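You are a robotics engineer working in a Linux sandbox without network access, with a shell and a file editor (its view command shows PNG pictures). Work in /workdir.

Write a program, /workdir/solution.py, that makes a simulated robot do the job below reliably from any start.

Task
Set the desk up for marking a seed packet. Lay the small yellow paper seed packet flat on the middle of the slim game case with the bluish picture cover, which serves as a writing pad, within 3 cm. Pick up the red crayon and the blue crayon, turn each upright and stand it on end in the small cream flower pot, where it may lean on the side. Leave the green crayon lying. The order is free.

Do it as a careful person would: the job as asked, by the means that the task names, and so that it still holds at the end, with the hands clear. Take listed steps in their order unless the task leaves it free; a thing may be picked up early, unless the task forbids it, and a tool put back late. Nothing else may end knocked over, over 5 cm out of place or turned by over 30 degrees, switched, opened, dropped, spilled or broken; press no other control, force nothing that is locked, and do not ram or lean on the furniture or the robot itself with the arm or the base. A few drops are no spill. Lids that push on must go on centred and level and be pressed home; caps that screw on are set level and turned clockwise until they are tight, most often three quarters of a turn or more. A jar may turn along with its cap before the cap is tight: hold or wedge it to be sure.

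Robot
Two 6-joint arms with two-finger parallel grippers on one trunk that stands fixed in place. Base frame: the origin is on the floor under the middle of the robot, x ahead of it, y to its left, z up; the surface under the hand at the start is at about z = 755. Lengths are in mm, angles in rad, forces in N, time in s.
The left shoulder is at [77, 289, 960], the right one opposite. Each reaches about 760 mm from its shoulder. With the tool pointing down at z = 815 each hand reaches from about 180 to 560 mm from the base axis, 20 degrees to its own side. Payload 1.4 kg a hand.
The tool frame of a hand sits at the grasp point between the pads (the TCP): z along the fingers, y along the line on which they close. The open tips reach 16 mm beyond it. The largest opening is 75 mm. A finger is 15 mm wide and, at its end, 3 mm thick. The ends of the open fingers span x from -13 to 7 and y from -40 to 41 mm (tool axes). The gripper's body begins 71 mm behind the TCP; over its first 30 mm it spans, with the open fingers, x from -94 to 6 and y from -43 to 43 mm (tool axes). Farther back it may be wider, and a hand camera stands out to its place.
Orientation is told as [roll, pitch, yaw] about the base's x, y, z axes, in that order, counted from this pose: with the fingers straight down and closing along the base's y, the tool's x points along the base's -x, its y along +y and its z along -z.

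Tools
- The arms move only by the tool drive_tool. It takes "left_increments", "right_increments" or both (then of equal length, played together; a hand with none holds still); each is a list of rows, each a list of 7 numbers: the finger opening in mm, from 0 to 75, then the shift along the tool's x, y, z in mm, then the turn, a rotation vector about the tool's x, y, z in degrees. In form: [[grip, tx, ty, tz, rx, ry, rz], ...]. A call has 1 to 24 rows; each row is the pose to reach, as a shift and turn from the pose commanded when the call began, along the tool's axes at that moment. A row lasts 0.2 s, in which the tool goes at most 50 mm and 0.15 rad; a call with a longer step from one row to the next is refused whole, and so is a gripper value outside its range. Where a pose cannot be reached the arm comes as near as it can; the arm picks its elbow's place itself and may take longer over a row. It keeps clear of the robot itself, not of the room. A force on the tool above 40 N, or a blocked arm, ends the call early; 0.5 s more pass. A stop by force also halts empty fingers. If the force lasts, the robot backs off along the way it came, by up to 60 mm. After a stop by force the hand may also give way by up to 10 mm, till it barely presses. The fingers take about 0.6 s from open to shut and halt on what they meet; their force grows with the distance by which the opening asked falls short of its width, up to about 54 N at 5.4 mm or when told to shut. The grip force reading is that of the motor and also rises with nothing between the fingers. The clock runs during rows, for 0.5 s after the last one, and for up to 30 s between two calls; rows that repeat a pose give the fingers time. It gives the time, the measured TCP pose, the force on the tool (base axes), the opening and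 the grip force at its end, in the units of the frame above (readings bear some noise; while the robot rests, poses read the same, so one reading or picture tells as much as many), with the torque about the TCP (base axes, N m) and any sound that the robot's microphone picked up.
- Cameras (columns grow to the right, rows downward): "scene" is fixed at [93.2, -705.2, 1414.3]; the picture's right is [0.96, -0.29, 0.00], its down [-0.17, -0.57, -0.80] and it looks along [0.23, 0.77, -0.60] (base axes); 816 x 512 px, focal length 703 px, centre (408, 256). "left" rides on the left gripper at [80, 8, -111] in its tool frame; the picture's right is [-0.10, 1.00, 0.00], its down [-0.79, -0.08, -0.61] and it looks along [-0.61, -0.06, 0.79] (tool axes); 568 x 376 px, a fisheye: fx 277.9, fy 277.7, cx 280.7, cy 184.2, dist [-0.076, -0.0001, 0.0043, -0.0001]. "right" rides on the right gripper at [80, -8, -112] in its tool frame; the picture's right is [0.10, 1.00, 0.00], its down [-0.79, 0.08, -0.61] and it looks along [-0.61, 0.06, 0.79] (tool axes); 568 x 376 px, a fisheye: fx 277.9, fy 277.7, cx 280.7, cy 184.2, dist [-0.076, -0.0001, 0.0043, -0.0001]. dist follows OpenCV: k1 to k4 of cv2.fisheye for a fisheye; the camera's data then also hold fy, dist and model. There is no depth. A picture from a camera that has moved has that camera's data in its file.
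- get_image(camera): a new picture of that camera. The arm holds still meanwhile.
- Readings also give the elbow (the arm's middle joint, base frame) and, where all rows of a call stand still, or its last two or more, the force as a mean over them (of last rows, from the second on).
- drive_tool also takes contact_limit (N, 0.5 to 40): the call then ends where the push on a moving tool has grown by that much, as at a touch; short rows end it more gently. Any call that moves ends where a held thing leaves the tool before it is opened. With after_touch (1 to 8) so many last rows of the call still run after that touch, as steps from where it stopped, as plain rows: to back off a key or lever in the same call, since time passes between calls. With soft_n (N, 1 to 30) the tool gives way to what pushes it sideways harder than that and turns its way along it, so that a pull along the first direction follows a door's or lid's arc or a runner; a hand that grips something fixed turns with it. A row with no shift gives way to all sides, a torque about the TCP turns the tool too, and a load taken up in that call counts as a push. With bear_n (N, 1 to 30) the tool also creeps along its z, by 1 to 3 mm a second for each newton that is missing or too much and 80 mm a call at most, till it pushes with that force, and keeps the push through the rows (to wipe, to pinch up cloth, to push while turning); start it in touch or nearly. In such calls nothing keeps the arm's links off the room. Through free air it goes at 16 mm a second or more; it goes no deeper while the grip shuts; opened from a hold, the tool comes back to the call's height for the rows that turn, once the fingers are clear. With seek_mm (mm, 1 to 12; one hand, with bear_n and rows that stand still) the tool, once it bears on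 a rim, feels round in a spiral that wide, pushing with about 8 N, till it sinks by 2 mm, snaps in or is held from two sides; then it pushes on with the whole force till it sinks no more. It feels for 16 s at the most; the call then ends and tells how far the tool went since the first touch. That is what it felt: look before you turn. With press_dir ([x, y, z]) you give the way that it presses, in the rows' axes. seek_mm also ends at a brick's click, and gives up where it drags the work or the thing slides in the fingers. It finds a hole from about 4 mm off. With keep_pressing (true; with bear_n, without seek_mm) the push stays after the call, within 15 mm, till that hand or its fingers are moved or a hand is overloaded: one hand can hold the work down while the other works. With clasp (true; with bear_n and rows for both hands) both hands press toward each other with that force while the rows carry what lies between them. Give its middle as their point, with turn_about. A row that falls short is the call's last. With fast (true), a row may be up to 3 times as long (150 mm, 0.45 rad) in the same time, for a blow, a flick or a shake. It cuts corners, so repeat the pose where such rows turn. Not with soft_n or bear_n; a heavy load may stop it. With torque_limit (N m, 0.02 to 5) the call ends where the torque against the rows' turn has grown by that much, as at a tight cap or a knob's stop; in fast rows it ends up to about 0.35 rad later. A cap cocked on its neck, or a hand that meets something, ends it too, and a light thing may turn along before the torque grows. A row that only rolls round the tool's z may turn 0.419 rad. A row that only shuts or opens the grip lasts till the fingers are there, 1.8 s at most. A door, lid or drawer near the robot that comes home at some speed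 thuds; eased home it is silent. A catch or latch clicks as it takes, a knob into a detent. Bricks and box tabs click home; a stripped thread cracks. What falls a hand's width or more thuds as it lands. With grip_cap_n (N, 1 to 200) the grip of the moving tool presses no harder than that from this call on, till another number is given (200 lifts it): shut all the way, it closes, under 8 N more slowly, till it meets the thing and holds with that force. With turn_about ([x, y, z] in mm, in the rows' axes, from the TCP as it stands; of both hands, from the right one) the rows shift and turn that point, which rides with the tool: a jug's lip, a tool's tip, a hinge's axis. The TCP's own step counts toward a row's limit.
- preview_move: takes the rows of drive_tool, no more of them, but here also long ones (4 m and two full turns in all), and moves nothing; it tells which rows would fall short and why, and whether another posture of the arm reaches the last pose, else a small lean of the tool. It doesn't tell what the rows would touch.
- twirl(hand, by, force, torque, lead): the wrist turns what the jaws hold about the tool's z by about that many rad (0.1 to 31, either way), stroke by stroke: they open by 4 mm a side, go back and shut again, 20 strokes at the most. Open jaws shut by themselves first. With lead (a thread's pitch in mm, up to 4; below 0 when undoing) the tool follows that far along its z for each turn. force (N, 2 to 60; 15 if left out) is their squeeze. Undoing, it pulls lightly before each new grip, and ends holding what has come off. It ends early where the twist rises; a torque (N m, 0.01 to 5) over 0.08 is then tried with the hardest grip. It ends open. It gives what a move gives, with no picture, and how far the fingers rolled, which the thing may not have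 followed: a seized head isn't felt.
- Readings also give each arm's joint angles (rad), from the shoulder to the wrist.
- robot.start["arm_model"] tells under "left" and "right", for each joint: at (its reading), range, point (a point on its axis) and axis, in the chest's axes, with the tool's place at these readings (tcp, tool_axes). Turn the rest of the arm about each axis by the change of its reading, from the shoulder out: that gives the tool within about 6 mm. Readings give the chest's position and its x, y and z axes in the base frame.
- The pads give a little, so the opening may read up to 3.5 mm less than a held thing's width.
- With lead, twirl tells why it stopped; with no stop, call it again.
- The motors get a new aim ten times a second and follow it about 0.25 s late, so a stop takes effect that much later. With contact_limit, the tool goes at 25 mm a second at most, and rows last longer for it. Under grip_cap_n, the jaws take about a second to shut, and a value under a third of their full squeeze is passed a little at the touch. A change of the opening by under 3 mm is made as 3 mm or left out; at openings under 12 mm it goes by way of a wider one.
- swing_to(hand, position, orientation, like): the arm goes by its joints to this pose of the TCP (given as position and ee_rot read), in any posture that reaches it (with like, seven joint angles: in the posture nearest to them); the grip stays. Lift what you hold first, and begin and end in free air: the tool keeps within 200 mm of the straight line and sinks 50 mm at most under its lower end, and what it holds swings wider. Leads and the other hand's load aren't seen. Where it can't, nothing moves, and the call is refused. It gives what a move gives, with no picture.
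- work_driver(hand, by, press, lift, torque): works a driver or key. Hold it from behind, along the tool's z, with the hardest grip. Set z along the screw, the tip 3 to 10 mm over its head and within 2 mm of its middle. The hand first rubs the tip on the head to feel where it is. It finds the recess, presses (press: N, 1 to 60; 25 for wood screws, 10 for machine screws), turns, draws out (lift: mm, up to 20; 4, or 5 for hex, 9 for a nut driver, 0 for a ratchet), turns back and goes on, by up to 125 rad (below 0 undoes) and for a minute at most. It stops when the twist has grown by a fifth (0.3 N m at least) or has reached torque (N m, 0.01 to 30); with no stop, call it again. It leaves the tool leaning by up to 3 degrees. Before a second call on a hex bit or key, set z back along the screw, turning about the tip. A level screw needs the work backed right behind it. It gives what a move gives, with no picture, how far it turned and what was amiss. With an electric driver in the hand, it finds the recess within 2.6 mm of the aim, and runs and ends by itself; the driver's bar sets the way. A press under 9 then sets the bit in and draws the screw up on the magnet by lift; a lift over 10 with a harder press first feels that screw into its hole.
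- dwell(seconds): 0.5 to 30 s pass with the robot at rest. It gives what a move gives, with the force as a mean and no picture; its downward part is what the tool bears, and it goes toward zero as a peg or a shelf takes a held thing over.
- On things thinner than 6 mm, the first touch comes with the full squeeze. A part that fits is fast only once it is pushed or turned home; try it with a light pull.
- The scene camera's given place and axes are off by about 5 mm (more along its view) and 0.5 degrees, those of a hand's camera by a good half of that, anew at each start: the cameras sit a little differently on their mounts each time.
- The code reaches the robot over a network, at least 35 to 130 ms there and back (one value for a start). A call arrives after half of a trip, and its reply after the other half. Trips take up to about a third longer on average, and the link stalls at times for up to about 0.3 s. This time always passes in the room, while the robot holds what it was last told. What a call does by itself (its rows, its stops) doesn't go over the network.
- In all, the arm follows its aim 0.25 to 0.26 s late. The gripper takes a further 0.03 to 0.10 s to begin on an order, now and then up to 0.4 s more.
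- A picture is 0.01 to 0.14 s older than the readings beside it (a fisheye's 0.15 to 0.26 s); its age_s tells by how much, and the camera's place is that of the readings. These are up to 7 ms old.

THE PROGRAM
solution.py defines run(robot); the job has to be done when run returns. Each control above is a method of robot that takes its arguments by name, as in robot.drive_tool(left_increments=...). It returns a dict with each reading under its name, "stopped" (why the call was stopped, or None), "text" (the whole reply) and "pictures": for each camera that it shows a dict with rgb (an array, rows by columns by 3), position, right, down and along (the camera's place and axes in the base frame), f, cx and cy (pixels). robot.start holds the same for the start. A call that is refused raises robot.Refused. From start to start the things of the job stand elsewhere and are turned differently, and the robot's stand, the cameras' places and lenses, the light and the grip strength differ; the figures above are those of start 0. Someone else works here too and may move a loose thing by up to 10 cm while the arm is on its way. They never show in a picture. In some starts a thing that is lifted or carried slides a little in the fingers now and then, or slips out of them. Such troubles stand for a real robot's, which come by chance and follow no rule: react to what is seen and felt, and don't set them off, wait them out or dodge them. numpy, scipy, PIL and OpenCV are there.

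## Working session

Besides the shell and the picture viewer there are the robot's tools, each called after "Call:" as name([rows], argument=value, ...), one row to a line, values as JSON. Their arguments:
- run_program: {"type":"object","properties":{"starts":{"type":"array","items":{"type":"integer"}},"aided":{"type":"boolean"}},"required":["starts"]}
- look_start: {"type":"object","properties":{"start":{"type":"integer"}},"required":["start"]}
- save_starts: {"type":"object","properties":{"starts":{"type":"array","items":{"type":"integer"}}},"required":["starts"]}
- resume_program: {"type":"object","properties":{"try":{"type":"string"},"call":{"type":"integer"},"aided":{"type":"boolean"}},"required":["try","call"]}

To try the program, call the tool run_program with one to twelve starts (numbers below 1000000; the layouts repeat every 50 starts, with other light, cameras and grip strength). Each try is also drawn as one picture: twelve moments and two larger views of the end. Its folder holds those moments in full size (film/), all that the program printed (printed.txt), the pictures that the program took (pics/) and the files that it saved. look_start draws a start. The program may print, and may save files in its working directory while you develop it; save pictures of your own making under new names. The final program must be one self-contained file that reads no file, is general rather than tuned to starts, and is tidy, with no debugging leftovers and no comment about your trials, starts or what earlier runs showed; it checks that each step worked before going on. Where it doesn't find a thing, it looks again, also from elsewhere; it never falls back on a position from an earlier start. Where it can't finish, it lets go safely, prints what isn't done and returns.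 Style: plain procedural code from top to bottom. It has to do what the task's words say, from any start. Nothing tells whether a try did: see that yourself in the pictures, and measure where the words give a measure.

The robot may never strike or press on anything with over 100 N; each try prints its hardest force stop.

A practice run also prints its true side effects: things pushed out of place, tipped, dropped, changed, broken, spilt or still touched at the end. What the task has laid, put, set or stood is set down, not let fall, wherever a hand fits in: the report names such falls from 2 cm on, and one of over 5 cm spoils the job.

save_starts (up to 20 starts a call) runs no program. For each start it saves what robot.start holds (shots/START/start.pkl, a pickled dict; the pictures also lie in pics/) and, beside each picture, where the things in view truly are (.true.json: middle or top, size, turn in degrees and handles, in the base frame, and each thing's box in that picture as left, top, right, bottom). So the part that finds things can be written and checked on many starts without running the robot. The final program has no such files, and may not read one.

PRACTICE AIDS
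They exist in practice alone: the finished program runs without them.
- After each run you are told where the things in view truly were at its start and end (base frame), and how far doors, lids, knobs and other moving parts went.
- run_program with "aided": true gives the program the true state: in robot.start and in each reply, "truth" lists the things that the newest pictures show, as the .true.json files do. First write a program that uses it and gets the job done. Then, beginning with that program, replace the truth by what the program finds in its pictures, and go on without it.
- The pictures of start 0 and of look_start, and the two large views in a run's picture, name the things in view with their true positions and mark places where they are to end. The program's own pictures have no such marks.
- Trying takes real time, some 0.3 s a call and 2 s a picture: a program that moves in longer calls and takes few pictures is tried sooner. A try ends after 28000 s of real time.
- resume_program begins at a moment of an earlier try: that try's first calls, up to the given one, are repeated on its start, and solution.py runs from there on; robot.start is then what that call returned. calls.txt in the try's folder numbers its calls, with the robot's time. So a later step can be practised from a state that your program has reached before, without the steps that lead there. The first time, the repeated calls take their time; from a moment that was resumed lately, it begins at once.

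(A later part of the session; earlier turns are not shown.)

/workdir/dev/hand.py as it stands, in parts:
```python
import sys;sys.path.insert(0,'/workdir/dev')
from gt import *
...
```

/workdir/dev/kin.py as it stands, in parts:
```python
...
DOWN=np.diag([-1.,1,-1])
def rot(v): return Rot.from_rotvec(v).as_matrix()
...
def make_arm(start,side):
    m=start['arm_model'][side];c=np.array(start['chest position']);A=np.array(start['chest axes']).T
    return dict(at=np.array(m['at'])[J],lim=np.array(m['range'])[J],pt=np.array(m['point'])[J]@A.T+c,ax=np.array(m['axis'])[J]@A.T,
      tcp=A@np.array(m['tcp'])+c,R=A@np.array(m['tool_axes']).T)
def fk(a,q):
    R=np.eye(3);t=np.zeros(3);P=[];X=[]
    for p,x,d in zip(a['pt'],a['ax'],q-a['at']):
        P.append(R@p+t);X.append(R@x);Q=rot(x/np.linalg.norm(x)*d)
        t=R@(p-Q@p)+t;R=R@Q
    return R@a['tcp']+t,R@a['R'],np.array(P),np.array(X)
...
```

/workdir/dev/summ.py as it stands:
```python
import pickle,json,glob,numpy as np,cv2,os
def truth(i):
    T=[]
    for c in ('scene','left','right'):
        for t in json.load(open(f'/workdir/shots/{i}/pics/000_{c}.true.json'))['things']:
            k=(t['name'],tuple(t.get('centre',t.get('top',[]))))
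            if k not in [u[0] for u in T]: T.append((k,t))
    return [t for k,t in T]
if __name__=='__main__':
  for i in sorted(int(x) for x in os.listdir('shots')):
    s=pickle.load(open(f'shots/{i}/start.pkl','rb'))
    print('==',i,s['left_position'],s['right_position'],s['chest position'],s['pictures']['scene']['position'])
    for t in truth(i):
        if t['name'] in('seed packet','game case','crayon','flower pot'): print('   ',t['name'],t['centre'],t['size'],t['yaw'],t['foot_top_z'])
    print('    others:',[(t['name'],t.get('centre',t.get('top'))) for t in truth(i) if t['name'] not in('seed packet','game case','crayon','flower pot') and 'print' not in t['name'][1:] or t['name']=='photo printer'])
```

```bash
cd /workdir; cat > dev/feas.py <<'E'
import sys;sys.path.insert(0,'/workdir/dev')
from kin import *
from summ import truth
import pickle,itertools
np.set_printoptions(precision=2,suppress=True,linewidth=200)
HOME=np.array([0,0,np.pi/2,np.pi/2,np.pi/2,0])
def wrap(a): return (a+np.pi)%(2*np.pi)-np.pi
def aik(a,p,R):
    t,Rh,P,X=fk(a,HOME)
    up,fore=P[2]-P[1],P[3]-P[2];l1,l2=np.linalg.norm(up),np.linalg.norm(fore);l3=P[3,2]-P[4,2]
    hub=p+R@(Rh.T@(P[3]-[0,0,l3]-t))-P[0]
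    az=np.arctan2(hub[...,1],hub[...,0]);L=rot(np.multiply.outer(-az,[0,0,1]))@R
    z=L[...,2];pitch=np.arctan2(z[...,0],-z[...,2]);swing=np.arcsin(z[...,1].clip(-1,1))
    r=np.hypot(hub[...,0],hub[...,1])-(P[1]-P[0])[0]-l3*np.sin(pitch);h=hub[...,2]-(P[1]-P[0])[2]+l3*np.cos(pitch)
    c=(r*r+h*h-l1*l1-l2*l2)/(2*l1*l2);bend=np.arccos(c.clip(-1,1))
    q2=np.arctan2(r,h)-np.arctan2(l2*np.sin(bend),l1+l2*np.cos(bend));q3=bend+np.arctan2(fore[2],fore[0])
    M=np.swapaxes(rot(np.multiply.outer(-pitch,[0,1,0]))@rot(np.multiply.outer(swing,[1,0,0])),-1,-2)@L@DOWN
    q=np.stack([az*X[0,2],q2,q3,np.pi-pitch-q2-q3,np.pi/2+swing*X[4,0],np.arctan2(M[...,1,0],M[...,0,0])*X[5,2]],-1)
    room=np.minimum(q-a['lim'][:,0],a['lim'][:,1]-q).min(-1)
    return q,np.minimum(room,np.where(c<1,bend-.1,-1))
def grid(*a): return np.stack(np.meshgrid(*a,indexing='ij'),-1).reshape(-1,len(a))
def hand(o):
    P=[]
    for s in(-1,1):
        for z,x0,t in((16,-5,3),(0,-18,6),(-20,-35,12),(-40,-54,18),(-56,-94,24),(-71,-94,26)):
            P+=[[x,s*(o/2+t),z] for x in np.linspace(x0,7,4)]
    return np.vstack([P,grid([-94,-44,6],[-43,0,43],[-71,-101]),grid([-75,-13],[-31,31],[-130,-160,-190]),grid([76,108],[-20,20],[-107,-141]),grid([20,50],[-12,12],[-118])])
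def axes(yaw,tilt,lean):
    return Rot.from_euler('ZXY',np.c_[yaw,lean,-tilt]).as_matrix()@DOWN
def clear(p,R,o,pot,case):
    W=p[:,None]+np.einsum('nij,kj->nki',R,hand(o));far=hand(o)[:,2]<-30
    d=np.maximum(W[...,0]-162,np.maximum(W[...,2]-870,800-W[...,2]));
    d=np.minimum(d,np.where(far,W[...,2]-755,99))
    d=np.minimum(d,np.where(far,np.maximum(np.hypot(*(W[...,:2]-pot).transpose(2,0,1))-42,W[...,2]-835),99))
    return d.min(1)
if __name__=='__main__':
 s=pickle.load(open('shots/0/start.pkl','rb'));A={h:make_arm(s,h) for h in('left','right')}
 for h in A:
    q=np.array([.5,.4,1.3,.9,1.2,-1.]);p,R,_,_=fk(A[h],q);print(aik(A[h],p,R))
 rad=np.radians
 for i in range(35):
    T=truth(i);pot=np.array([t for t in T if t['name']=='flower pot'][0]['centre'][:2]);case=np.array([t for t in T if t['name']=='game case'][0]['centre'][:2])
    line=f'{i}: '
    for t in T:
        if t['name']=='crayon' and abs(abs(t['yaw'])-180)>.1:
            c=np.array(t['centre']);y=rad(t['yaw']);line+=f"\n   {c[:2]} {t['yaw']} "
            for h,a in A.items():
                g=grid([28,24,20,15,10,5],[0,-6,6,-12,12,-18,18]);R=axes(np.full(len(g),y),-rad(g[:,0]),rad(g[:,1]))
                tip=np.r_[c[:2]+18*np.array([np.cos(y),np.sin(y)]),755];p=tip-R@[-5,0,16]
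                ok=(aik(a,p,R)[1]>.08)&(aik(a,p+[0,0,40],R)[1]>.08)&(np.minimum(clear(p,R,22,pot,case),clear(p+[0,0,30],R,22,pot,case))>6)
                al=[]
                for k in np.where(ok)[0]:
                    ps=rad(np.arange(-180,180,10));R2=axes(ps,np.full(36,rad(90-18-g[k,0])),np.zeros(36));p2=np.c_[pot+20*np.c_[np.cos(ps),np.sin(ps)],np.full(36,822)]
                    n=((aik(a,p2,R2)[1]>.08)&(aik(a,p2+[0,0,85],R2)[1]>.08)).sum()
                    if n: al.append((abs(g[k,1]),-g[k,0],n))
                line+=f' | {h} '+(str([int(x) for x in min(al)]) if al else '-')
        if t['name']=='seed packet':
            c=np.array(t['centre']);line+=f"packet {c[:2]} {t['yaw']} case {case} pot {pot}"
            for h,a in A.items():
                g=grid([0,180],np.arange(-25,46,5));R=axes(rad(t['yaw']+g[:,0]),rad(g[:,1]),g[:,0]*0);p=np.r_[c[:2],755]-R@[3,0,16]
                ok=(aik(a,p,R)[1]>.08)&(aik(a,p+[0,0,40],R)[1]>.08)&(np.minimum(clear(p,R,58,pot,case),clear(p+[0,0,30],R,58,pot,case))>6)
                g2=grid(np.arange(-180,180,10),np.arange(-25,51,5));R=axes(rad(g2[:,0]),rad(g2[:,1]),g2[:,0]*0);p=np.r_[case,769]-R@[3,0,16]
                ok2=(aik(a,p,R)[1]>.08)&(aik(a,p+[0,0,40],R)[1]>.08)&(clear(p,R,58,pot,case)>6)
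                f=lambda v:(f'{v.min()}..{v.max()}' if len(v) else '-')
                line+=f' | {h} pick {f(g[ok,1])} put {f(g2[ok2,1])}'
    print(line)
E
python3 dev/feas.py
```

```text
(array([ 0.5,  0.4,  1.3,  0.9,  1.2, -1. ]), np.float64(0.6360466571529486))
(array([ 0.5,  0.4,  1.3,  0.9,  1.2, -1. ]), np.float64(0.6358664811541626))
0: packet [ 262. -109.] 5.0 case [ 601. -144.] pot [378.  60.] | left pick -20..15 put - | right pick -25..0 put -25..50
   [ 377. -161.] -171.0  | left [0, -28, 20] | right -
   [268. 101.] 65.0  | left [0, -28, 20] | right -
1: packet [317. -80.] -102.0 case [ 570. -130.] pot [614.  -5.] | left pick -5..45 put 45..50 | right pick -25..45 put -25..50
   [253. -23.] 94.0  | left - | right [0, -24, 6]
   [406. 133.] 31.0  | left [0, -24, 5] | right -
2: packet [ 290. -131.] -48.0 case [466. -65.] pot [536. 156.] | left pick 5..20 put -25..50 | right pick -25..35 put -25..50
   [203.  56.] -77.0  | left [0, -28, 16] | right -
   [270.  49.] -42.0  | left [0, -24, 16] | right [0, -20, 1]
3: packet [277. -36.] 33.0 case [709. -86.] pot [526.  34.] | left pick -25..45 put - | right pick -25..5 put 50..50
   [ 365. -123.] 144.0  | left - | right [0, -28, 11]
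   [407.  30.] 5.0  | left - | right -
4: packet [ 243. -173.] -68.0 case [525. -66.] pot [513. 118.] | left pick 10..15 put -25..50 | right pick -25..45 put -25..50
   [251. -35.] 95.0  | left - | right [0, -28, 5]
   [340.  11.] -90.0  | left [0, -15, 17] | right -
5: packet [ 420. -209.] -2.0 case [562. -22.] pot [450. 220.] | left pick - put 30..50 | right pick -20..45 put -25..50
   [412. -64.] -78.0  | left - | right [0, -20, 4]
   [303. 127.] 74.0  | left [0, -28, 20] | right -
6: packet [ 240. -135.] -44.0 case [550.  10.] pot [380. 144.] | left pick 0..0 put -25..50 | right pick -25..35 put -25..50
   [324.  65.] -23.0  | left [0, -20, 18] | right [0, -28, 14]
   [199.  84.] -128.0  | left - | right -
7: packet [373.  95.] 102.0 case [628.  48.] pot [377. 204.] | left pick -25..15 put 35..50 | right pick 10..45 put 45..50
   [294.  60.] 98.0  | left - | right [0, -10, 13]
   [225. 237.] -149.0  | left - | right -
8: packet [ 231. -284.] 93.0 case [ 404. -384.] pot [ 381. -162.] | left pick 30..45 put - | right pick -25..35 put -25..50
   [263. -11.] -123.0  | left [6, -5, 14] | right -
   [334.  55.] -143.0  | left [0, -28, 12] | right -
   [391.   5.] 135.0  | left - | right [0, -28, 20]
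9: packet [233.  31.] -23.0 case [523.   5.] pot [504. 254.] | left pick -25..0 put -25..50 | right pick -25..40 put -25..50
   [372.  95.] 106.0  | left - | right [12, -5, 1]
   [376. 210.] -169.0  | left - | right -
10: packet [ 411. -210.] -74.0 case [561. -54.] pot [564. 150.] | left pick 35..45 put 35..50 | right pick -25..45 put -25..50
   [349.  72.] -2.0  | left [0, -20, 16] | right [0, -5, 8]
   [297. 136.] 24.0  | left [0, -28, 15] | right [18, -5, 8]
11: packet [412. -85.] 166.0 case [ 586. -122.] pot [498. 138.] | left pick 10..45 put 45..50 | right pick -15..45 put -25..50
   [340.  15.] -121.0  | left [0, -28, 17] | right -
   [343. 107.] 10.0  | left [18, -5, 17] | right -
12: packet [ 314. -150.] 138.0 case [ 725. -176.] pot [442. -71.] | left pick 10..35 put - | right pick -25..35 put 45..50
   [ 408. -211.] -101.0  | left - | right [0, -28, 19]
   [311. 131.] -3.0  | left [0, -28, 14] | right [6, -5, 17]
13: packet [365.   0.] 26.0 case [537. -10.] pot [570. 212.] | left pick -25..45 put -25..50 | right pick -10..45 put -25..50
   [310. 113.] -60.0  | left [0, -28, 15] | right -
   [355. 225.] 147.0  | left - | right -
14: packet [ 285. -200.] 81.0 case [ 565. -129.] pot [517. 113.] | left pick 20..45 put 45..50 | right pick -25..45 put -25..50
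   [350. -32.] 10.0  | left [0, -15, 16] | right [0, -15, 10]
   [386.  42.] -83.0  | left [0, -15, 16] | right -
15: packet [ 469. -159.] -159.0 case [596. -66.] pot [529.  91.] | left pick - put 40..50 | right pick -5..45 put 25..50
   [368. -35.] 176.0  | left - | right -
   [223.  20.] -62.0  | left [0, -24, 16] | right [0, -28, 7]
16: packet [262. -44.] -116.0 case [531. -90.] pot [510.  95.] | left pick -25..45 put 30..50 | right pick -25..30 put -25..50
   [356. -70.] -147.0  | left [0, -28, 16] | right -
   [258.  92.] 102.0  | left - | right [0, -5, 13]
17: packet [ 412. -186.] 142.0 case [ 628. -100.] pot [467. 127.] | left pick 30..45 put 50..50 | right pick -25..45 put 30..50
   [293. -37.] 137.0  | left - | right [0, -10, 13]
   [252.  94.] -99.0  | left [0, -28, 18] | right -
18: packet [ 297. -175.] -37.0 case [ 588. -121.] pot [584.  96.] | left pick 15..15 put 45..50 | right pick -25..15 put -25..50
   [266. -71.] 96.0  | left - | right [0, -20, 2]
   [318.   7.] -43.0  | left [0, -10, 14] | right [0, -20, 2]
19: packet [224. -45.] -164.0 case [564.  32.] pot [294. 160.] | left pick -25..35 put -25..50 | right pick -25..0 put 30..50
   [359. -19.] 92.0  | left - | right [0, -15, 16]
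   [250.  70.] -161.0  | left - | right -
20: packet [316.  71.] -172.0 case [516. -14.] pot [611. 178.] | left pick -25..15 put -25..50 | right pick -10..15 put -25..50
   [390.  58.] -98.0  | left [0, -24, 13] | right -
   [418. 177.] -56.0  | left [0, -20, 13] | right -
21: packet [ 344. -120.] -15.0 case [ 647. -111.] pot [567.  96.] | left pick 10..35 put - | right pick -25..35 put 35..50
   [412.  -2.] 92.0  | left - | right [0, -5, 11]
   [346. -24.] 168.0  | left - | right [0, -24, 1]
22: packet [288. -58.] 155.0 case [616. -29.] pot [489. 161.] | left pick -10..5 put 40..50 | right pick -25..20 put 35..50
   [343.  28.] -144.0  | left [0, -28, 18] | right -
   [248.  54.] -64.0  | left [0, -28, 18] | right [0, -24, 5]
23: packet [313. -80.] -64.0 case [581. -79.] pot [568.  95.] | left pick 0..45 put 40..50 | right pick -25..45 put -25..50
   [390. -83.] 101.0  | left - | right [0, -24, 1]
   [365. 279.] -136.0  | left [0, -28, 13] | right -
24: packet [ 360. -121.] -58.0 case [607. -49.] pot [486. 133.] | left pick 10..45 put 40..50 | right pick -25..45 put 30..50
   [358.  75.] -70.0  | left [0, -20, 17] | right [0, -28, 6]
   [252. 152.] -61.0  | left [0, -28, 18] | right -
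25: packet [ 321. -127.] -155.0 case [ 625. -123.] pot [500. 142.] | left pick -25..30 put - | right pick -25..20 put 30..50
   [344.  -2.] -108.0  | left [0, -24, 17] | right -
   [259.  20.] 56.0  | left [0, -28, 17] | right [0, -15, 10]
26: packet [380. -86.] -80.0 case [553. -59.] pot [462. 192.] | left pick 5..45 put 30..50 | right pick -25..45 put -25..50
   [253. -78.] 125.0  | left - | right [18, -10, 10]
   [321. 182.] 171.0  | left - | right [0, -24, 5]
27: packet [380. -14.] -19.0 case [575. -19.] pot [469. 160.] | left pick -5..45 put 30..50 | right pick -25..45 put -25..50
   [255. 100.] 49.0  | left [0, -28, 19] | right [0, -5, 12]
   [313. 232.] -41.0  | left [0, -5, 17] | right [12, -10, 11]
28: packet [234. -71.] -135.0 case [444. -59.] pot [497. 134.] | left pick -25..45 put -25..50 | right pick -25..0 put -25..50
   [316.  52.] 92.0  | left - | right [0, -10, 12]
   [225. 219.] 82.0  | left [0, -28, 17] | right -
29: packet [ 261. -187.] 103.0 case [ 633. -151.] pot [376.  48.] | left pick 15..45 put - | right pick -25..45 put 30..50
   [272. -47.] 134.0  | left - | right [12, -10, 17]
   [495. 145.] 98.0  | left [0, -28, 19] | right -
30: packet [ 333. -101.] -151.0 case [519.  12.] pot [550. 193.] | left pick -25..40 put -25..50 | right pick -25..35 put -25..50
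   [248.  64.] -58.0  | left [0, -28, 16] | right [0, -10, 2]
   [376. 124.] 104.0  | left [12, -28, 16] | right -
31: packet [ 401. -167.] 112.0 case [647. -98.] pot [432.   6.] | left pick 25..45 put - | right pick -25..45 put 35..50
   [333. -33.] -61.0  | left [0, -5, 16] | right [0, -28, 17]
   [294. 107.] 90.0  | left [0, -28, 17] | right [12, -5, 17]
32: packet [250.  10.] 108.0 case [497. -79.] pot [445. 226.] | left pick -25..45 put -25..50 | right pick 5..45 put -25..50
   [234. 136.] -163.0  | left - | right -
   [265. 185.] 174.0  | left - | right -
33: packet [ 380. -132.] 20.0 case [588.   0.] pot [457. 214.] | left pick -25..45 put 30..50 | right pick -20..45 put 30..50
   [211. 160.] -5.0  | left [0, -28, 19] | right [0, -15, 7]
   [187.  51.] -121.0  | left - | right -
34: packet [219. -22.] -76.0 case [644. -22.] pot [428.  99.] | left pick -20..-10 put 45..50 | right pick - put 40..50
   [234. 124.] 177.0  | left - | right -
   [350.  -2.] -170.0  | left [0, -28, 19] | right -
```

```bash
cd /workdir; ls -la . dev runs; cat dev/kin.py; cat dev/feas.py
```

```text
.:
total 32
drwxr-xr-x  7 agent agent 4096 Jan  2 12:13 .
drwxr-xr-x 22 root  root  4096 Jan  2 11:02 ..
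drwxr-xr-x  2 agent agent 4096 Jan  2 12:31 dev
drwxr-xr-x  2 agent agent 4096 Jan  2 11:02 pics
drwxr-xr-x  8 agent agent 4096 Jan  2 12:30 runs
drwxr-xr-x 37 agent agent 4096 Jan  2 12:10 shots
-rw-r--r--  1 agent agent 2140 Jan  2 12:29 solution.py
drwxr-xr-x  3 agent agent 4096 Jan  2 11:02 start0

dev:
total 88
drwxr-xr-x 2 agent agent 4096 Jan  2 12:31 .
drwxr-xr-x 7 agent agent 4096 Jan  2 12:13 ..
-rw-r--r-- 1 agent agent 1136 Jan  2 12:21 col.py
-rw-r--r-- 1 agent agent 1930 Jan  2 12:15 collect.py
-rw-r--r-- 1 agent agent 1454 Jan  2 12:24 collect2.py
-rw-r--r-- 1 agent agent  669 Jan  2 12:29 collect3.py
-rw-r--r-- 1 agent agent  973 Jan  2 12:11 err0.py
-rw-r--r-- 1 agent agent 1268 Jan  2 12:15 err1.py
-rw-r--r-- 1 agent agent 4398 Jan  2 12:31 feas.py
-rw-r--r-- 1 agent agent  827 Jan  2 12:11 geo.py
-rw-r--r-- 1 agent agent 5713 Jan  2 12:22 gt.py
-rw-r--r-- 1 agent agent 1482 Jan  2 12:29 hand.py
-rw-r--r-- 1 agent agent 1471 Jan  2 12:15 kin.py
-rw-r--r-- 1 agent agent 2442 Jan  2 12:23 model.py
-rw-r--r-- 1 agent agent  768 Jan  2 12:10 mont.py
-rw-r--r-- 1 agent agent 1136 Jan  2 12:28 plate.py
-rw-r--r-- 1 agent agent 1831 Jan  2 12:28 plate2.py
-rw-r--r-- 1 agent agent  931 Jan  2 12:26 prof.py
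-rw-r--r-- 1 agent agent  978 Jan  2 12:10 summ.py
-rw-r--r-- 1 agent agent 1074 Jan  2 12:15 t1.py

runs:
total 32
drwxr-xr-x 8 agent agent 4096 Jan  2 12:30 .
drwxr-xr-x 7 agent agent 4096 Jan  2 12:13 ..
drwxr-xr-x 4 agent agent 4096 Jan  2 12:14 003_start0
drwxr-xr-x 4 agent agent 4096 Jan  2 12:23 004_start1
drwxr-xr-x 4 agent agent 4096 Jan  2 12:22 004_start16
drwxr-xr-x 4 agent agent 4096 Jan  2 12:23 004_start2
drwxr-xr-x 4 agent agent 4096 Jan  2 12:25 005_start1
drwxr-xr-x 4 agent agent 4096 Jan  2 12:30 006_start33
import numpy as np
from scipy.spatial.transform import Rotation as Rot
DOWN=np.diag([-1.,1,-1])
def rot(v): return Rot.from_rotvec(v).as_matrix()
def from_rpy(r): return Rot.from_euler('xyz',r).as_matrix()@DOWN
def to_rpy(R): return Rot.from_matrix(R@DOWN).as_euler('xyz')
def tool_axes(yaw,tilt):
    """yaw: heading of the side away from the camera; tilt>0: fingers point along the heading, camera lowered"""
    return rot([0,0,yaw])@rot([0,-tilt,0])@DOWN
J=[0,1,3,4,5,6]
def make_arm(start,side):
    m=start['arm_model'][side];c=np.array(start['chest position']);A=np.array(start['chest axes']).T
    return dict(at=np.array(m['at'])[J],lim=np.array(m['range'])[J],pt=np.array(m['point'])[J]@A.T+c,ax=np.array(m['axis'])[J]@A.T,
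      tcp=A@np.array(m['tcp'])+c,R=A@np.array(m['tool_axes']).T)
def fk(a,q):
    R=np.eye(3);t=np.zeros(3);P=[];X=[]
    for p,x,d in zip(a['pt'],a['ax'],q-a['at']):
        P.append(R@p+t);X.append(R@x);Q=rot(x/np.linalg.norm(x)*d)
        t=R@(p-Q@p)+t;R=R@Q
    return R@a['tcp']+t,R@a['R'],np.array(P),np.array(X)
def ik(a,p,R,q=None):
    q=a['at'].copy() if q is None else q.copy()
    for i in range(60):
        p0,R0,P,X=fk(a,q);e=np.r_[p-p0,200*Rot.from_matrix(R@R0.T).as_rotvec()]
        if np.abs(e).max()<.05: return q,True
        Jm=np.r_[np.cross(X,p0-P).T,200*X.T]
        d=np.linalg.solve(Jm.T@Jm+4*np.eye(6),Jm.T@e);d*=min(1,.3/np.abs(d).max())
        q=np.clip(q+d,a['lim'][:,0],a['lim'][:,1])
    return q,False
import sys;sys.path.insert(0,'/workdir/dev')
from kin import *
from summ import truth
import pickle,itertools
np.set_printoptions(precision=2,suppress=True,linewidth=200)
HOME=np.array([0,0,np.pi/2,np.pi/2,np.pi/2,0])
def wrap(a): return (a+np.pi)%(2*np.pi)-np.pi
def aik(a,p,R):
    t,Rh,P,X=fk(a,HOME)
    up,fore=P[2]-P[1],P[3]-P[2];l1,l2=np.linalg.norm(up),np.linalg.norm(fore);l3=P[3,2]-P[4,2]
    hub=p+R@(Rh.T@(P[3]-[0,0,l3]-t))-P[0]
    az=np.arctan2(hub[...,1],hub[...,0]);L=rot(np.multiply.outer(-az,[0,0,1]))@R
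    z=L[...,2];pitch=np.arctan2(z[...,0],-z[...,2]);swing=np.arcsin(z[...,1].clip(-1,1))
    r=np.hypot(hub[...,0],hub[...,1])-(P[1]-P[0])[0]-l3*np.sin(pitch);h=hub[...,2]-(P[1]-P[0])[2]+l3*np.cos(pitch)
    c=(r*r+h*h-l1*l1-l2*l2)/(2*l1*l2);bend=np.arccos(c.clip(-1,1))
    q2=np.arctan2(r,h)-np.arctan2(l2*np.sin(bend),l1+l2*np.cos(bend));q3=bend+np.arctan2(fore[2],fore[0])
    M=np.swapaxes(rot(np.multiply.outer(-pitch,[0,1,0]))@rot(np.multiply.outer(swing,[1,0,0])),-1,-2)@L@DOWN
    q=np.stack([az*X[0,2],q2,q3,np.pi-pitch-q2-q3,np.pi/2+swing*X[4,0],np.arctan2(M[...,1,0],M[...,0,0])*X[5,2]],-1)
    room=np.minimum(q-a['lim'][:,0],a['lim'][:,1]-q).min(-1)
    return q,np.minimum(room,np.where(c<1,bend-.1,-1))
def grid(*a): return np.stack(np.meshgrid(*a,indexing='ij'),-1).reshape(-1,len(a))
def hand(o):
    P=[]
    for s in(-1,1):
        for z,x0,t in((16,-5,3),(0,-18,6),(-20,-35,12),(-40,-54,18),(-56,-94,24),(-71,-94,26)):
            P+=[[x,s*(o/2+t),z] for x in np.linspace(x0,7,4)]
    return np.vstack([P,grid([-94,-44,6],[-43,0,43],[-71,-101]),grid([-75,-13],[-31,31],[-130,-160,-190]),grid([76,108],[-20,20],[-107,-141]),grid([20,50],[-12,12],[-118])])
def axes(yaw,tilt,lean):
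    return Rot.from_euler('ZXY',np.c_[yaw,lean,-tilt]).as_matrix()@DOWN
def clear(p,R,o,pot,case):
    W=p[:,None]+np.einsum('nij,kj->nki',R,hand(o));far=hand(o)[:,2]<-30
    d=np.maximum(W[...,0]-162,np.maximum(W[...,2]-870,800-W[...,2]));
    d=np.minimum(d,np.where(far,W[...,2]-755,99))
    d=np.minimum(d,np.where(far,np.maximum(np.hypot(*(W[...,:2]-pot).transpose(2,0,1))-42,W[...,2]-835),99))
    return d.min(1)
if __name__=='__main__':
 s=pickle.load(open('shots/0/start.pkl','rb'));A={h:make_arm(s,h) for h in('left','right')}
 for h in A:
    q=np.array([.5,.4,1.3,.9,1.2,-1.]);p,R,_,_=fk(A[h],q);print(aik(A[h],p,R))
 rad=np.radians
 for i in range(35):
    T=truth(i);pot=np.array([t for t in T if t['name']=='flower pot'][0]['centre'][:2]);case=np.array([t for t in T if t['name']=='game case'][0]['centre'][:2])
    line=f'{i}: '
    for t in T:
        if t['name']=='crayon' and abs(abs(t['yaw'])-180)>.1:
            c=np.array(t['centre']);y=rad(t['yaw']);line+=f"\n   {c[:2]} {t['yaw']} "
            for h,a in A.items():
                g=grid([28,24,20,15,10,5],[0,-6,6,-12,12,-18,18]);R=axes(np.full(len(g),y),-rad(g[:,0]),rad(g[:,1]))
                tip=np.r_[c[:2]+18*np.array([np.cos(y),np.sin(y)]),755];p=tip-R@[-5,0,16]
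                ok=(aik(a,p,R)[1]>.08)&(aik(a,p+[0,0,40],R)[1]>.08)&(np.minimum(clear(p,R,22,pot,case),clear(p+[0,0,30],R,22,pot,case))>6)
                al=[]
                for k in np.where(ok)[0]:
                    ps=rad(np.arange(-180,180,10));R2=axes(ps,np.full(36,rad(90-18-g[k,0])),np.zeros(36));p2=np.c_[pot+20*np.c_[np.cos(ps),np.sin(ps)],np.full(36,822)]
                    n=((aik(a,p2,R2)[1]>.08)&(aik(a,p2+[0,0,85],R2)[1]>.08)).sum()
                    if n: al.append((abs(g[k,1]),-g[k,0],n))
                line+=f' | {h} '+(str([int(x) for x in min(al)]) if al else '-')
        if t['name']=='seed packet':
            c=np.array(t['centre']);line+=f"packet {c[:2]} {t['yaw']} case {case} pot {pot}"
            for h,a in A.items():
                g=grid([0,180],np.arange(-25,46,5));R=axes(rad(t['yaw']+g[:,0]),rad(g[:,1]),g[:,0]*0);p=np.r_[c[:2],755]-R@[3,0,16]
                ok=(aik(a,p,R)[1]>.08)&(aik(a,p+[0,0,40],R)[1]>.08)&(np.minimum(clear(p,R,58,pot,case),clear(p+[0,0,30],R,58,pot,case))>6)
                g2=grid(np.arange(-180,180,10),np.arange(-25,51,5));R=axes(rad(g2[:,0]),rad(g2[:,1]),g2[:,0]*0);p=np.r_[case,769]-R@[3,0,16]
                ok2=(aik(a,p,R)[1]>.08)&(aik(a,p+[0,0,40],R)[1]>.08)&(clear(p,R,58,pot,case)>6)
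                f=lambda v:(f'{v.min()}..{v.max()}' if len(v) else '-')
                line+=f' | {h} pick {f(g[ok,1])} put {f(g2[ok2,1])}'
    print(line)
```

```bash
cd /workdir; cat dev/geo.py dev/gt.py dev/model.py dev/mont.py dev/summ.py; cat dev/collect2.py
```

```text
import numpy as np,cv2
from scipy.spatial.transform import Rotation as Rot
def camR(p): return np.array([p['right'],p['down'],p['along']],float).T
def proj_c(p,Q):
    Q=np.atleast_2d(Q)
    if 'dist' not in p: return np.c_[p['cx']+p['f']*Q[:,0]/Q[:,2],p['cy']+p['f']*Q[:,1]/Q[:,2]]
    r=np.hypot(Q[:,0],Q[:,1])+1e-12; t=np.arctan2(r,Q[:,2]);k=p['dist']
    d=t*(1+k[0]*t**2+k[1]*t**4+k[2]*t**6+k[3]*t**8)
    return np.c_[p['cx']+p['f']*d*Q[:,0]/r,p['cy']+p['fy']*d*Q[:,1]/r]
def proj(p,X,R=None,C=None):
    R=camR(p) if R is None else R; C=np.array(p['position']) if C is None else C
    return proj_c(p,(np.atleast_2d(X)-C)@R)
def corners(t):
    s=np.array(t['size'])/2;R=Rot.from_euler('z',t['yaw'],degrees=True).as_matrix()
    return np.array([[a,b,c] for a in(-1,1) for b in(-1,1) for c in (-1,1)])*s@R.T+t['centre']
import sys;sys.path.insert(0,'/workdir/dev')
from geo import *
from kin import *
import pickle
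from scipy.optimize import least_squares
from scipy import ndimage as ndi
def ring(r,n=24): a=np.arange(n)*2*np.pi/n;return np.c_[r*np.cos(a),r*np.sin(a)]
def box(s): return np.array([[a,b,c] for a in(-1,1) for b in(-1,1) for c in (-1,1)])*np.array(s)/2
def shape(t):
    n=t['name']
    if n=='crayon': return np.vstack([np.c_[np.full(12,x),ring(r,12)] for x,r in((-37.5,4.5),(26,4.5),(37.5,1.3))])
    if n=='flower pot': return np.vstack([np.c_[ring(r),np.full(24,z)] for z,r in((-32,26),(-10,35),(32,41.5))])
    if n in('seed packet','game case','blank photo card','expired card'): return box(t['size'])
def world(t):
    c=np.array(t['centre']);c[2]=755+t['size'][2]/2
    return shape(t)@rot([0,0,np.radians(t['yaw'])]).T+c
def chroma(p):
    im=cv2.GaussianBlur(p['rgb'].astype(np.float32),(0,0),.8);L=np.log(im+4);a=L[...,0]-L[...,1];b=L[...,1]-L[...,2]
    k=(a>.15)&(a<.45)&(b>.25)&(b<.65)&(im[...,0]>80)
    a0,b0=np.median(a[k]),np.median(b[k])
    return a-a0,b-b0,im
def sil(p,P,R,C,step=3):
    Q=(P-C)@R;m=Q.mean(0);m/=np.linalg.norm(m)
    if m[2]<.3 or (Q@m).min()<10: return np.zeros((0,3)),np.zeros((0,2))
    e1=np.cross([0,1,0],m);e1/=np.linalg.norm(e1);e2=np.cross(m,e1)
    g=np.c_[Q@e1,Q@e2]/(Q@m)[:,None]
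    h=cv2.convexHull((g*1000).astype(np.float32),returnPoints=False).ravel()
    V=P[h];u=proj(p,V,R,C);d=np.linalg.norm(np.roll(u,-1,0)-u,axis=1);cum=np.r_[0,np.cumsum(d)]
    s=np.arange(step/2,cum[-1],step);k=np.searchsorted(cum,s,side='right')-1;f=((s-cum[k])/d[k])[:,None]
    D=np.roll(V,-1,0)[k]-V[k];X=V[k]+f*D
    t=proj(p,X+D*.01,R,C)-proj(p,X,R,C);t/=np.linalg.norm(t,axis=1)[:,None]
    return X,np.c_[t[:,1],-t[:,0]]
def edges(F,u,n,L):
    ts=np.arange(-L-3,L+3.1,.5)
    g=u[:,None]+n[:,None]*ts[None,:,None]
    v=ndi.map_coordinates(F,[g[...,1],g[...,0]],order=1,cval=np.nan)
    ins=v[:,2:-10];out=v[:,10:-2];out2=v[:,12:];mid=ts[6:-6]
    sc=np.where((out<.13)&(out2<.11)&(ins>.14),(v[:,4:-8]-v[:,8:-4])/(ins+.05),0);sc=np.nan_to_num(sc)*np.exp(-.3*(mid/L)**2)
    k=sc.argmax(1);ok=sc.max(1)>.2;i=np.arange(len(u))
    gr=np.nan_to_num(v[:,:-1]-v[:,1:]).clip(0);w=np.stack([gr[i,k+6+j] for j in range(-4,4)],1)**2
    t=mid[k]+(w@(np.arange(-4,4)*.5+.25))/(w.sum(1)+1e-9)
    return u+n*t[:,None],ok
def fit(p,T,piv,x0=None,draw=None):
    A,B,im=chroma(p);F=np.hypot(A,B*.8);F[im.max(2)<15]=np.nan
    R0=camR(p);C0=np.array(p['position']);Ps=[world(t) for t in T if shape(t) is not None]
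    def pose(x): Q=rot(x[:3]/100);return Q@R0,piv+Q@(C0-piv)+x[3:]
    # coarse search over rotations about the pivot
    if x0 is None:
        pts=[];
        for t in T:
            c=np.array(t.get('centre',[0,0,0]));d=rot([0,0,np.radians(t.get('yaw',0))])
            if t['name']=='crayon': pts+=[(c+d@[s,0,0],1) for s in(-25,-12,0,12,25)]+[(c+d@[s,w,0],-.4) for s in(-25,0,25) for w in(-14,14)]+[(c+d@[s,0,0],-1) for s in(-50,50)]
            if t['name'] in('seed packet','blank photo card','game case'):
                hs=np.array(t['size'])/2
                for a,b in((1,1),(1,-1),(-1,1),(-1,-1),(0,1),(0,-1),(1,0),(-1,0)):
                    pts+=[(c+d@[a*(hs[0]-7),b*(hs[1]-7),0],.5),(c+d@[a*(hs[0]+9),b*(hs[1]+9),0],-.5)]
        X=np.array([a for a,b in pts]);w=np.array([b for a,b in pts]);M=cv2.GaussianBlur((np.nan_to_num(F)>.17).astype(np.float32),(0,0),3)
        best=(-1e9,);rng=np.random.default_rng(0)
        def sc(x):
            u=proj(p,X,*pose(x));return ndi.map_coordinates(M,[u[:,1],u[:,0]],order=1)@w-.01*x@x*.3
        xs=rng.normal(size=(1500,6))*[5,5,5,4,4,4]
        for sg in(2,1,.5):
            s=np.array([sc(x) for x in xs]);top=xs[np.argsort(-s)[:10]];xs=np.vstack([top,np.repeat(top,30,0)+rng.normal(size=(300,6))*sg])
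        x=top[0]
    else: x=x0
    for L in(8,6,4,3,2):
        R,C=pose(x);S=[sil(p,P,R,C) for P in Ps];X=np.vstack([a for a,b in S]);n=np.vstack([b for a,b in S])
        wt=np.concatenate([np.full(len(a),.4 if len(P)==72 else 1) for (a,b),P in zip(S,Ps)])
        e,ok=edges(F,proj(p,X,R,C),n,L);X,n,e,wt=X[ok],n[ok],e[ok],wt[ok]
        r=least_squares(lambda x:np.r_[((proj(p,X,*pose(x))-e)*n).sum(1)*wt,x/20],x,loss='cauchy',f_scale=max(.7,L/3));x=r.x
    cov=np.linalg.inv(r.jac.T@r.jac)
    if draw is not None:
        o=p['rgb'][:,:,::-1].copy()
        for a in proj(p,np.vstack([a for a,b in S]),*pose(x)): cv2.circle(o,tuple(a.round().astype(int)),0,(255,0,255))
        for a in e: cv2.circle(o,tuple(a.round().astype(int)),0,(0,255,0))
        draw.append(o)
    fit.cov=cov
    return x,np.sqrt(np.diag(cov)),ok.sum(),np.median(np.abs(r.fun)),pose(x)
def all_truth(L):
    T={}
    for n,k,r in L:
        for t in r.get('truth',[]): T[(t['name'],tuple(t.get('centre',[])))]=t
    return list(T.values())
if __name__=='__main__':
  from mont import mont
  np.set_printoptions(precision=1,suppress=True,linewidth=200)
  for d in sys.argv[1:]:
    L=pickle.load(open(d+'/log.pkl','rb'));T=all_truth(L);out=[];D=[]
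    for n,k,r in L:
        if 'right_position' in r: last=r
        if n=='get_image':
            h=k['camera'];p=r['pictures'][h];piv=np.array(last[h+'_position'] if h!='scene' else [400,0,755])
            x,sd,nn,med,(R,C)=fit(p,T,piv,draw=D)
            print(h,np.degrees(x[:3]/100),x[3:],'sd',sd,nn,med.round(2),np.array(last[h+'_joint angles'])[J] if h!='scene' else '')
            out.append(dict(cov=fit.cov,h=h,x=x,sd=sd,n=nn,med=med,R=R,C=C,p={a:b for a,b in p.items() if a!='rgb'},last={a:b for a,b in last.items() if a not in('pictures','truth')}))
    pickle.dump(out,open(d+'/gt.pkl','wb'));cv2.imwrite('/tmp/a.png',mont([x for x in D if x.shape[1]<600][:12],3))
import sys;sys.path.insert(0,'/workdir/dev')
from geo import *
from kin import *
import pickle
np.set_printoptions(precision=1,suppress=True,linewidth=200)
def basis(a,q,kind):
    p,R,P,X=fk(a,q);cols=[];sd=[]
    tw=lambda w,c:np.r_[w*100,np.cross(w,p-c)]
    if 'j' in kind:
        for i in range(6): cols.append(tw(X[i],P[i]));sd.append(.04)
    if 'c' in kind:
        C=p+R@[80,0,-111]
        for i in range(3): cols.append(tw(R[:,i],C));sd.append(.006)
        for i in range(3): cols.append(np.r_[0,0,0,R[:,i]]);sd.append(2.5)
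    if 'g' in kind:
        masses=[((P[1]+P[2])/2,1.0),((P[2]+P[3])/2,1.0),(P[4],.6),(p+R@[-44,0,-110],.7)];first=[0,0,1,2,2,3]
        for i in range(1,6):
            t=sum(np.cross((c-P[i])/1000,[0,0,-9.8*m])@X[i] for c,m in masses[first[i]:]);cols.append(tw(X[i],P[i])*t);sd.append(.01 if i<3 else .05)
    if 's' in kind:
        for i in range(6): cols.append(tw(X[i],P[i])*(q[i]-[.6,.6,1.4,1,1.57,0][i]));sd.append(.03)
    if 'b' in kind:
        for i in range(3): cols.append(tw(np.eye(3)[i],P[0]));sd.append(.01)
        for i in range(3): cols.append(np.r_[0,0,0,np.eye(3)[i]]);sd.append(4)
    if 'l' in kind:
        for i in range(1,5):
            d=P[i+1]-P[i];d/=np.linalg.norm(d);e=np.cross(d,X[i])
            if np.linalg.norm(e)<.1: continue
            cols+= [np.r_[0,0,0,d],tw(d,P[i]),tw(e,P[i])];sd+=[3,.01,.01]
    return np.array(cols).T,np.array(sd)
if __name__=='__main__':
  for d in sys.argv[1:]:
    G=pickle.load(open(d+'/gt.pkl','rb'));s=pickle.load(open(d+'/log.pkl','rb'))[0][2]
    for h in('left','right'):
        a=make_arm(s,h);g=[o for o in G if o['h']==h and o['med']<.6 and o['n']>120];print(d,h,len(g))
        for kind in('jc','jcg','jcs','jcb','jcl','jcgsbl'):
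            B=[basis(a,np.array(o['last'][h+'_joint angles'])[J],kind) for o in g];sd=B[0][1]
            W=[np.linalg.cholesky(np.linalg.inv(o['cov']*4+np.diag([.3,.3,.3,1,1,1])**2)).T for o in g]
            def solve(idx):
                A=np.vstack([W[i]@B[i][0] for i in idx]+[np.diag(1/sd)]);y=np.r_[np.concatenate([W[i]@g[i]['x'] for i in idx]),sd*0]
                return np.linalg.lstsq(A,y,rcond=None)[0]
            th=solve(range(len(g)));e=np.array([o['x']-b[0]@th for o,b in zip(g,B)]);e[:,:3]*=.573
            print('  ',kind,'rms',np.sqrt((e**2).mean(0)),'joint deg',np.degrees(th[:6]),'cam',np.degrees(th[6:9]),th[9:12],np.degrees(th[12:18]) if kind in('jcg','jcs') else '')
import pickle,sys,numpy as np,cv2
def mont(ims,cols):
    h=max(i.shape[0] for i in ims);w=max(i.shape[1] for i in ims)
    rows=(len(ims)+cols-1)//cols
    o=np.zeros((rows*h,cols*w,3),np.uint8)
    for k,i in enumerate(ims): o[k//cols*h:k//cols*h+i.shape[0],k%cols*w:k%cols*w+i.shape[1]]=i
    return o
if __name__=='__main__':
    cam=sys.argv[1];ids=eval(sys.argv[2]);sc=float(sys.argv[3]);cols=int(sys.argv[4])
    ims=[]
    for i in ids:
        s=pickle.load(open(f'shots/{i}/start.pkl','rb'))
        for c in cam.split(','):
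            im=cv2.resize(s['pictures'][c]['rgb'][:,:,::-1],None,fx=sc,fy=sc,interpolation=cv2.INTER_AREA)
            cv2.putText(im,f'{i}{c[0]}',(5,20),0,.7,(0,255,255),2);ims.append(im)
    cv2.imwrite(sys.argv[5],mont(ims,cols))
import pickle,json,glob,numpy as np,cv2,os
def truth(i):
    T=[]
    for c in ('scene','left','right'):
        for t in json.load(open(f'/workdir/shots/{i}/pics/000_{c}.true.json'))['things']:
            k=(t['name'],tuple(t.get('centre',t.get('top',[]))))
            if k not in [u[0] for u in T]: T.append((k,t))
    return [t for k,t in T]
if __name__=='__main__':
  for i in sorted(int(x) for x in os.listdir('shots')):
    s=pickle.load(open(f'shots/{i}/start.pkl','rb'))
    print('==',i,s['left_position'],s['right_position'],s['chest position'],s['pictures']['scene']['position'])
    for t in truth(i):
        if t['name'] in('seed packet','game case','crayon','flower pot'): print('   ',t['name'],t['centre'],t['size'],t['yaw'],t['foot_top_z'])
    print('    others:',[(t['name'],t.get('centre',t.get('top'))) for t in truth(i) if t['name'] not in('seed packet','game case','crayon','flower pot') and 'print' not in t['name'][1:] or t['name']=='photo printer'])
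import pickle
def run(robot):
    log=[('start',{},robot.start)]
    def call(name,**k):
        try: r=getattr(robot,name)(**k)
        except robot.Refused as e:
            print(name,k,'REFUSED',e);return None
        log.append((name,k,r))
        if r.get('stopped'): print(name,k,r['stopped'])
        return r
    def sw(h,p,yaw,tilt): return call('swing_to',hand=h,position=p,orientation=to_rpy(tool_axes(np.radians(yaw),np.radians(tilt))).tolist())
    sw('left',[400,200,900],-60,0)
    sw('left',[400,120,880],-90,45)
    sw('right',[400,-60,880],0,0)
    for g in(75,9):
        call('drive_tool',right_increments=[[g,0,0,0,0,0,0]]*3)
        call('get_image',camera='left');call('get_image',camera='right');call('get_image',camera='scene')
    sw('left',[420,60,860],-90,45);call('get_image',camera='left')
    sw('left',[400,120,880],-90,45)
    sw('right',[400,-60,880],-70,0)
    call('get_image',camera='left');call('get_image',camera='scene')
    sw('right',[400,-60,880],90,0)
    call('get_image',camera='left');call('get_image',camera='scene')
    sw('right',[400,-60,900],0,45)
    call('get_image',camera='left');call('get_image',camera='scene')
    sw('left',[400,200,900],-60,0)
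    for g in(75,60,45,30,20,9,0):
        call('drive_tool',right_increments=[[g,0,0,0,0,0,0]]*3,left_increments=[[g,0,0,0,0,0,0]]*3)
        call('get_image',camera='left');call('get_image',camera='right')
    pickle.dump(log,open('log.pkl','wb'))
```

View /workdir/start0/pics/000_scene.png

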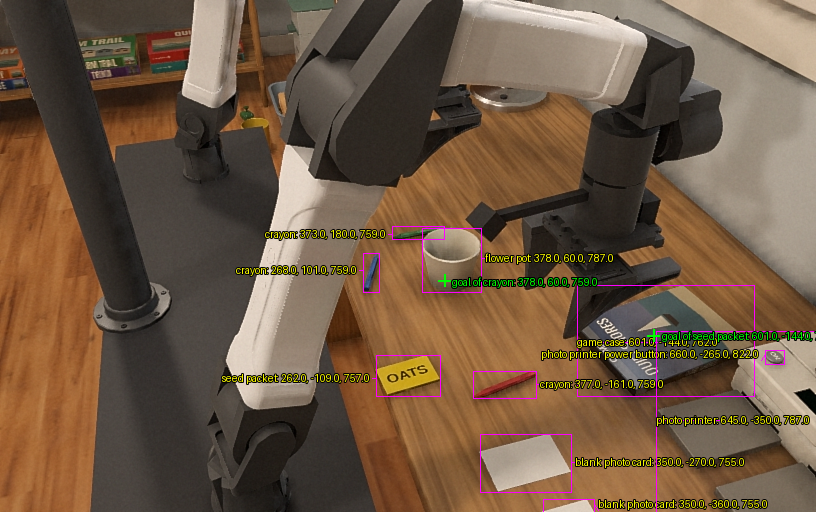

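```bash
cd /workdir; python3 dev/mont.py scene "range(0,12)" 0.75 3 /tmp/a.png; python3 dev/mont.py left,right "range(0,6)" 0.8 4 /tmp/b.png
```

```text
(no output)
```

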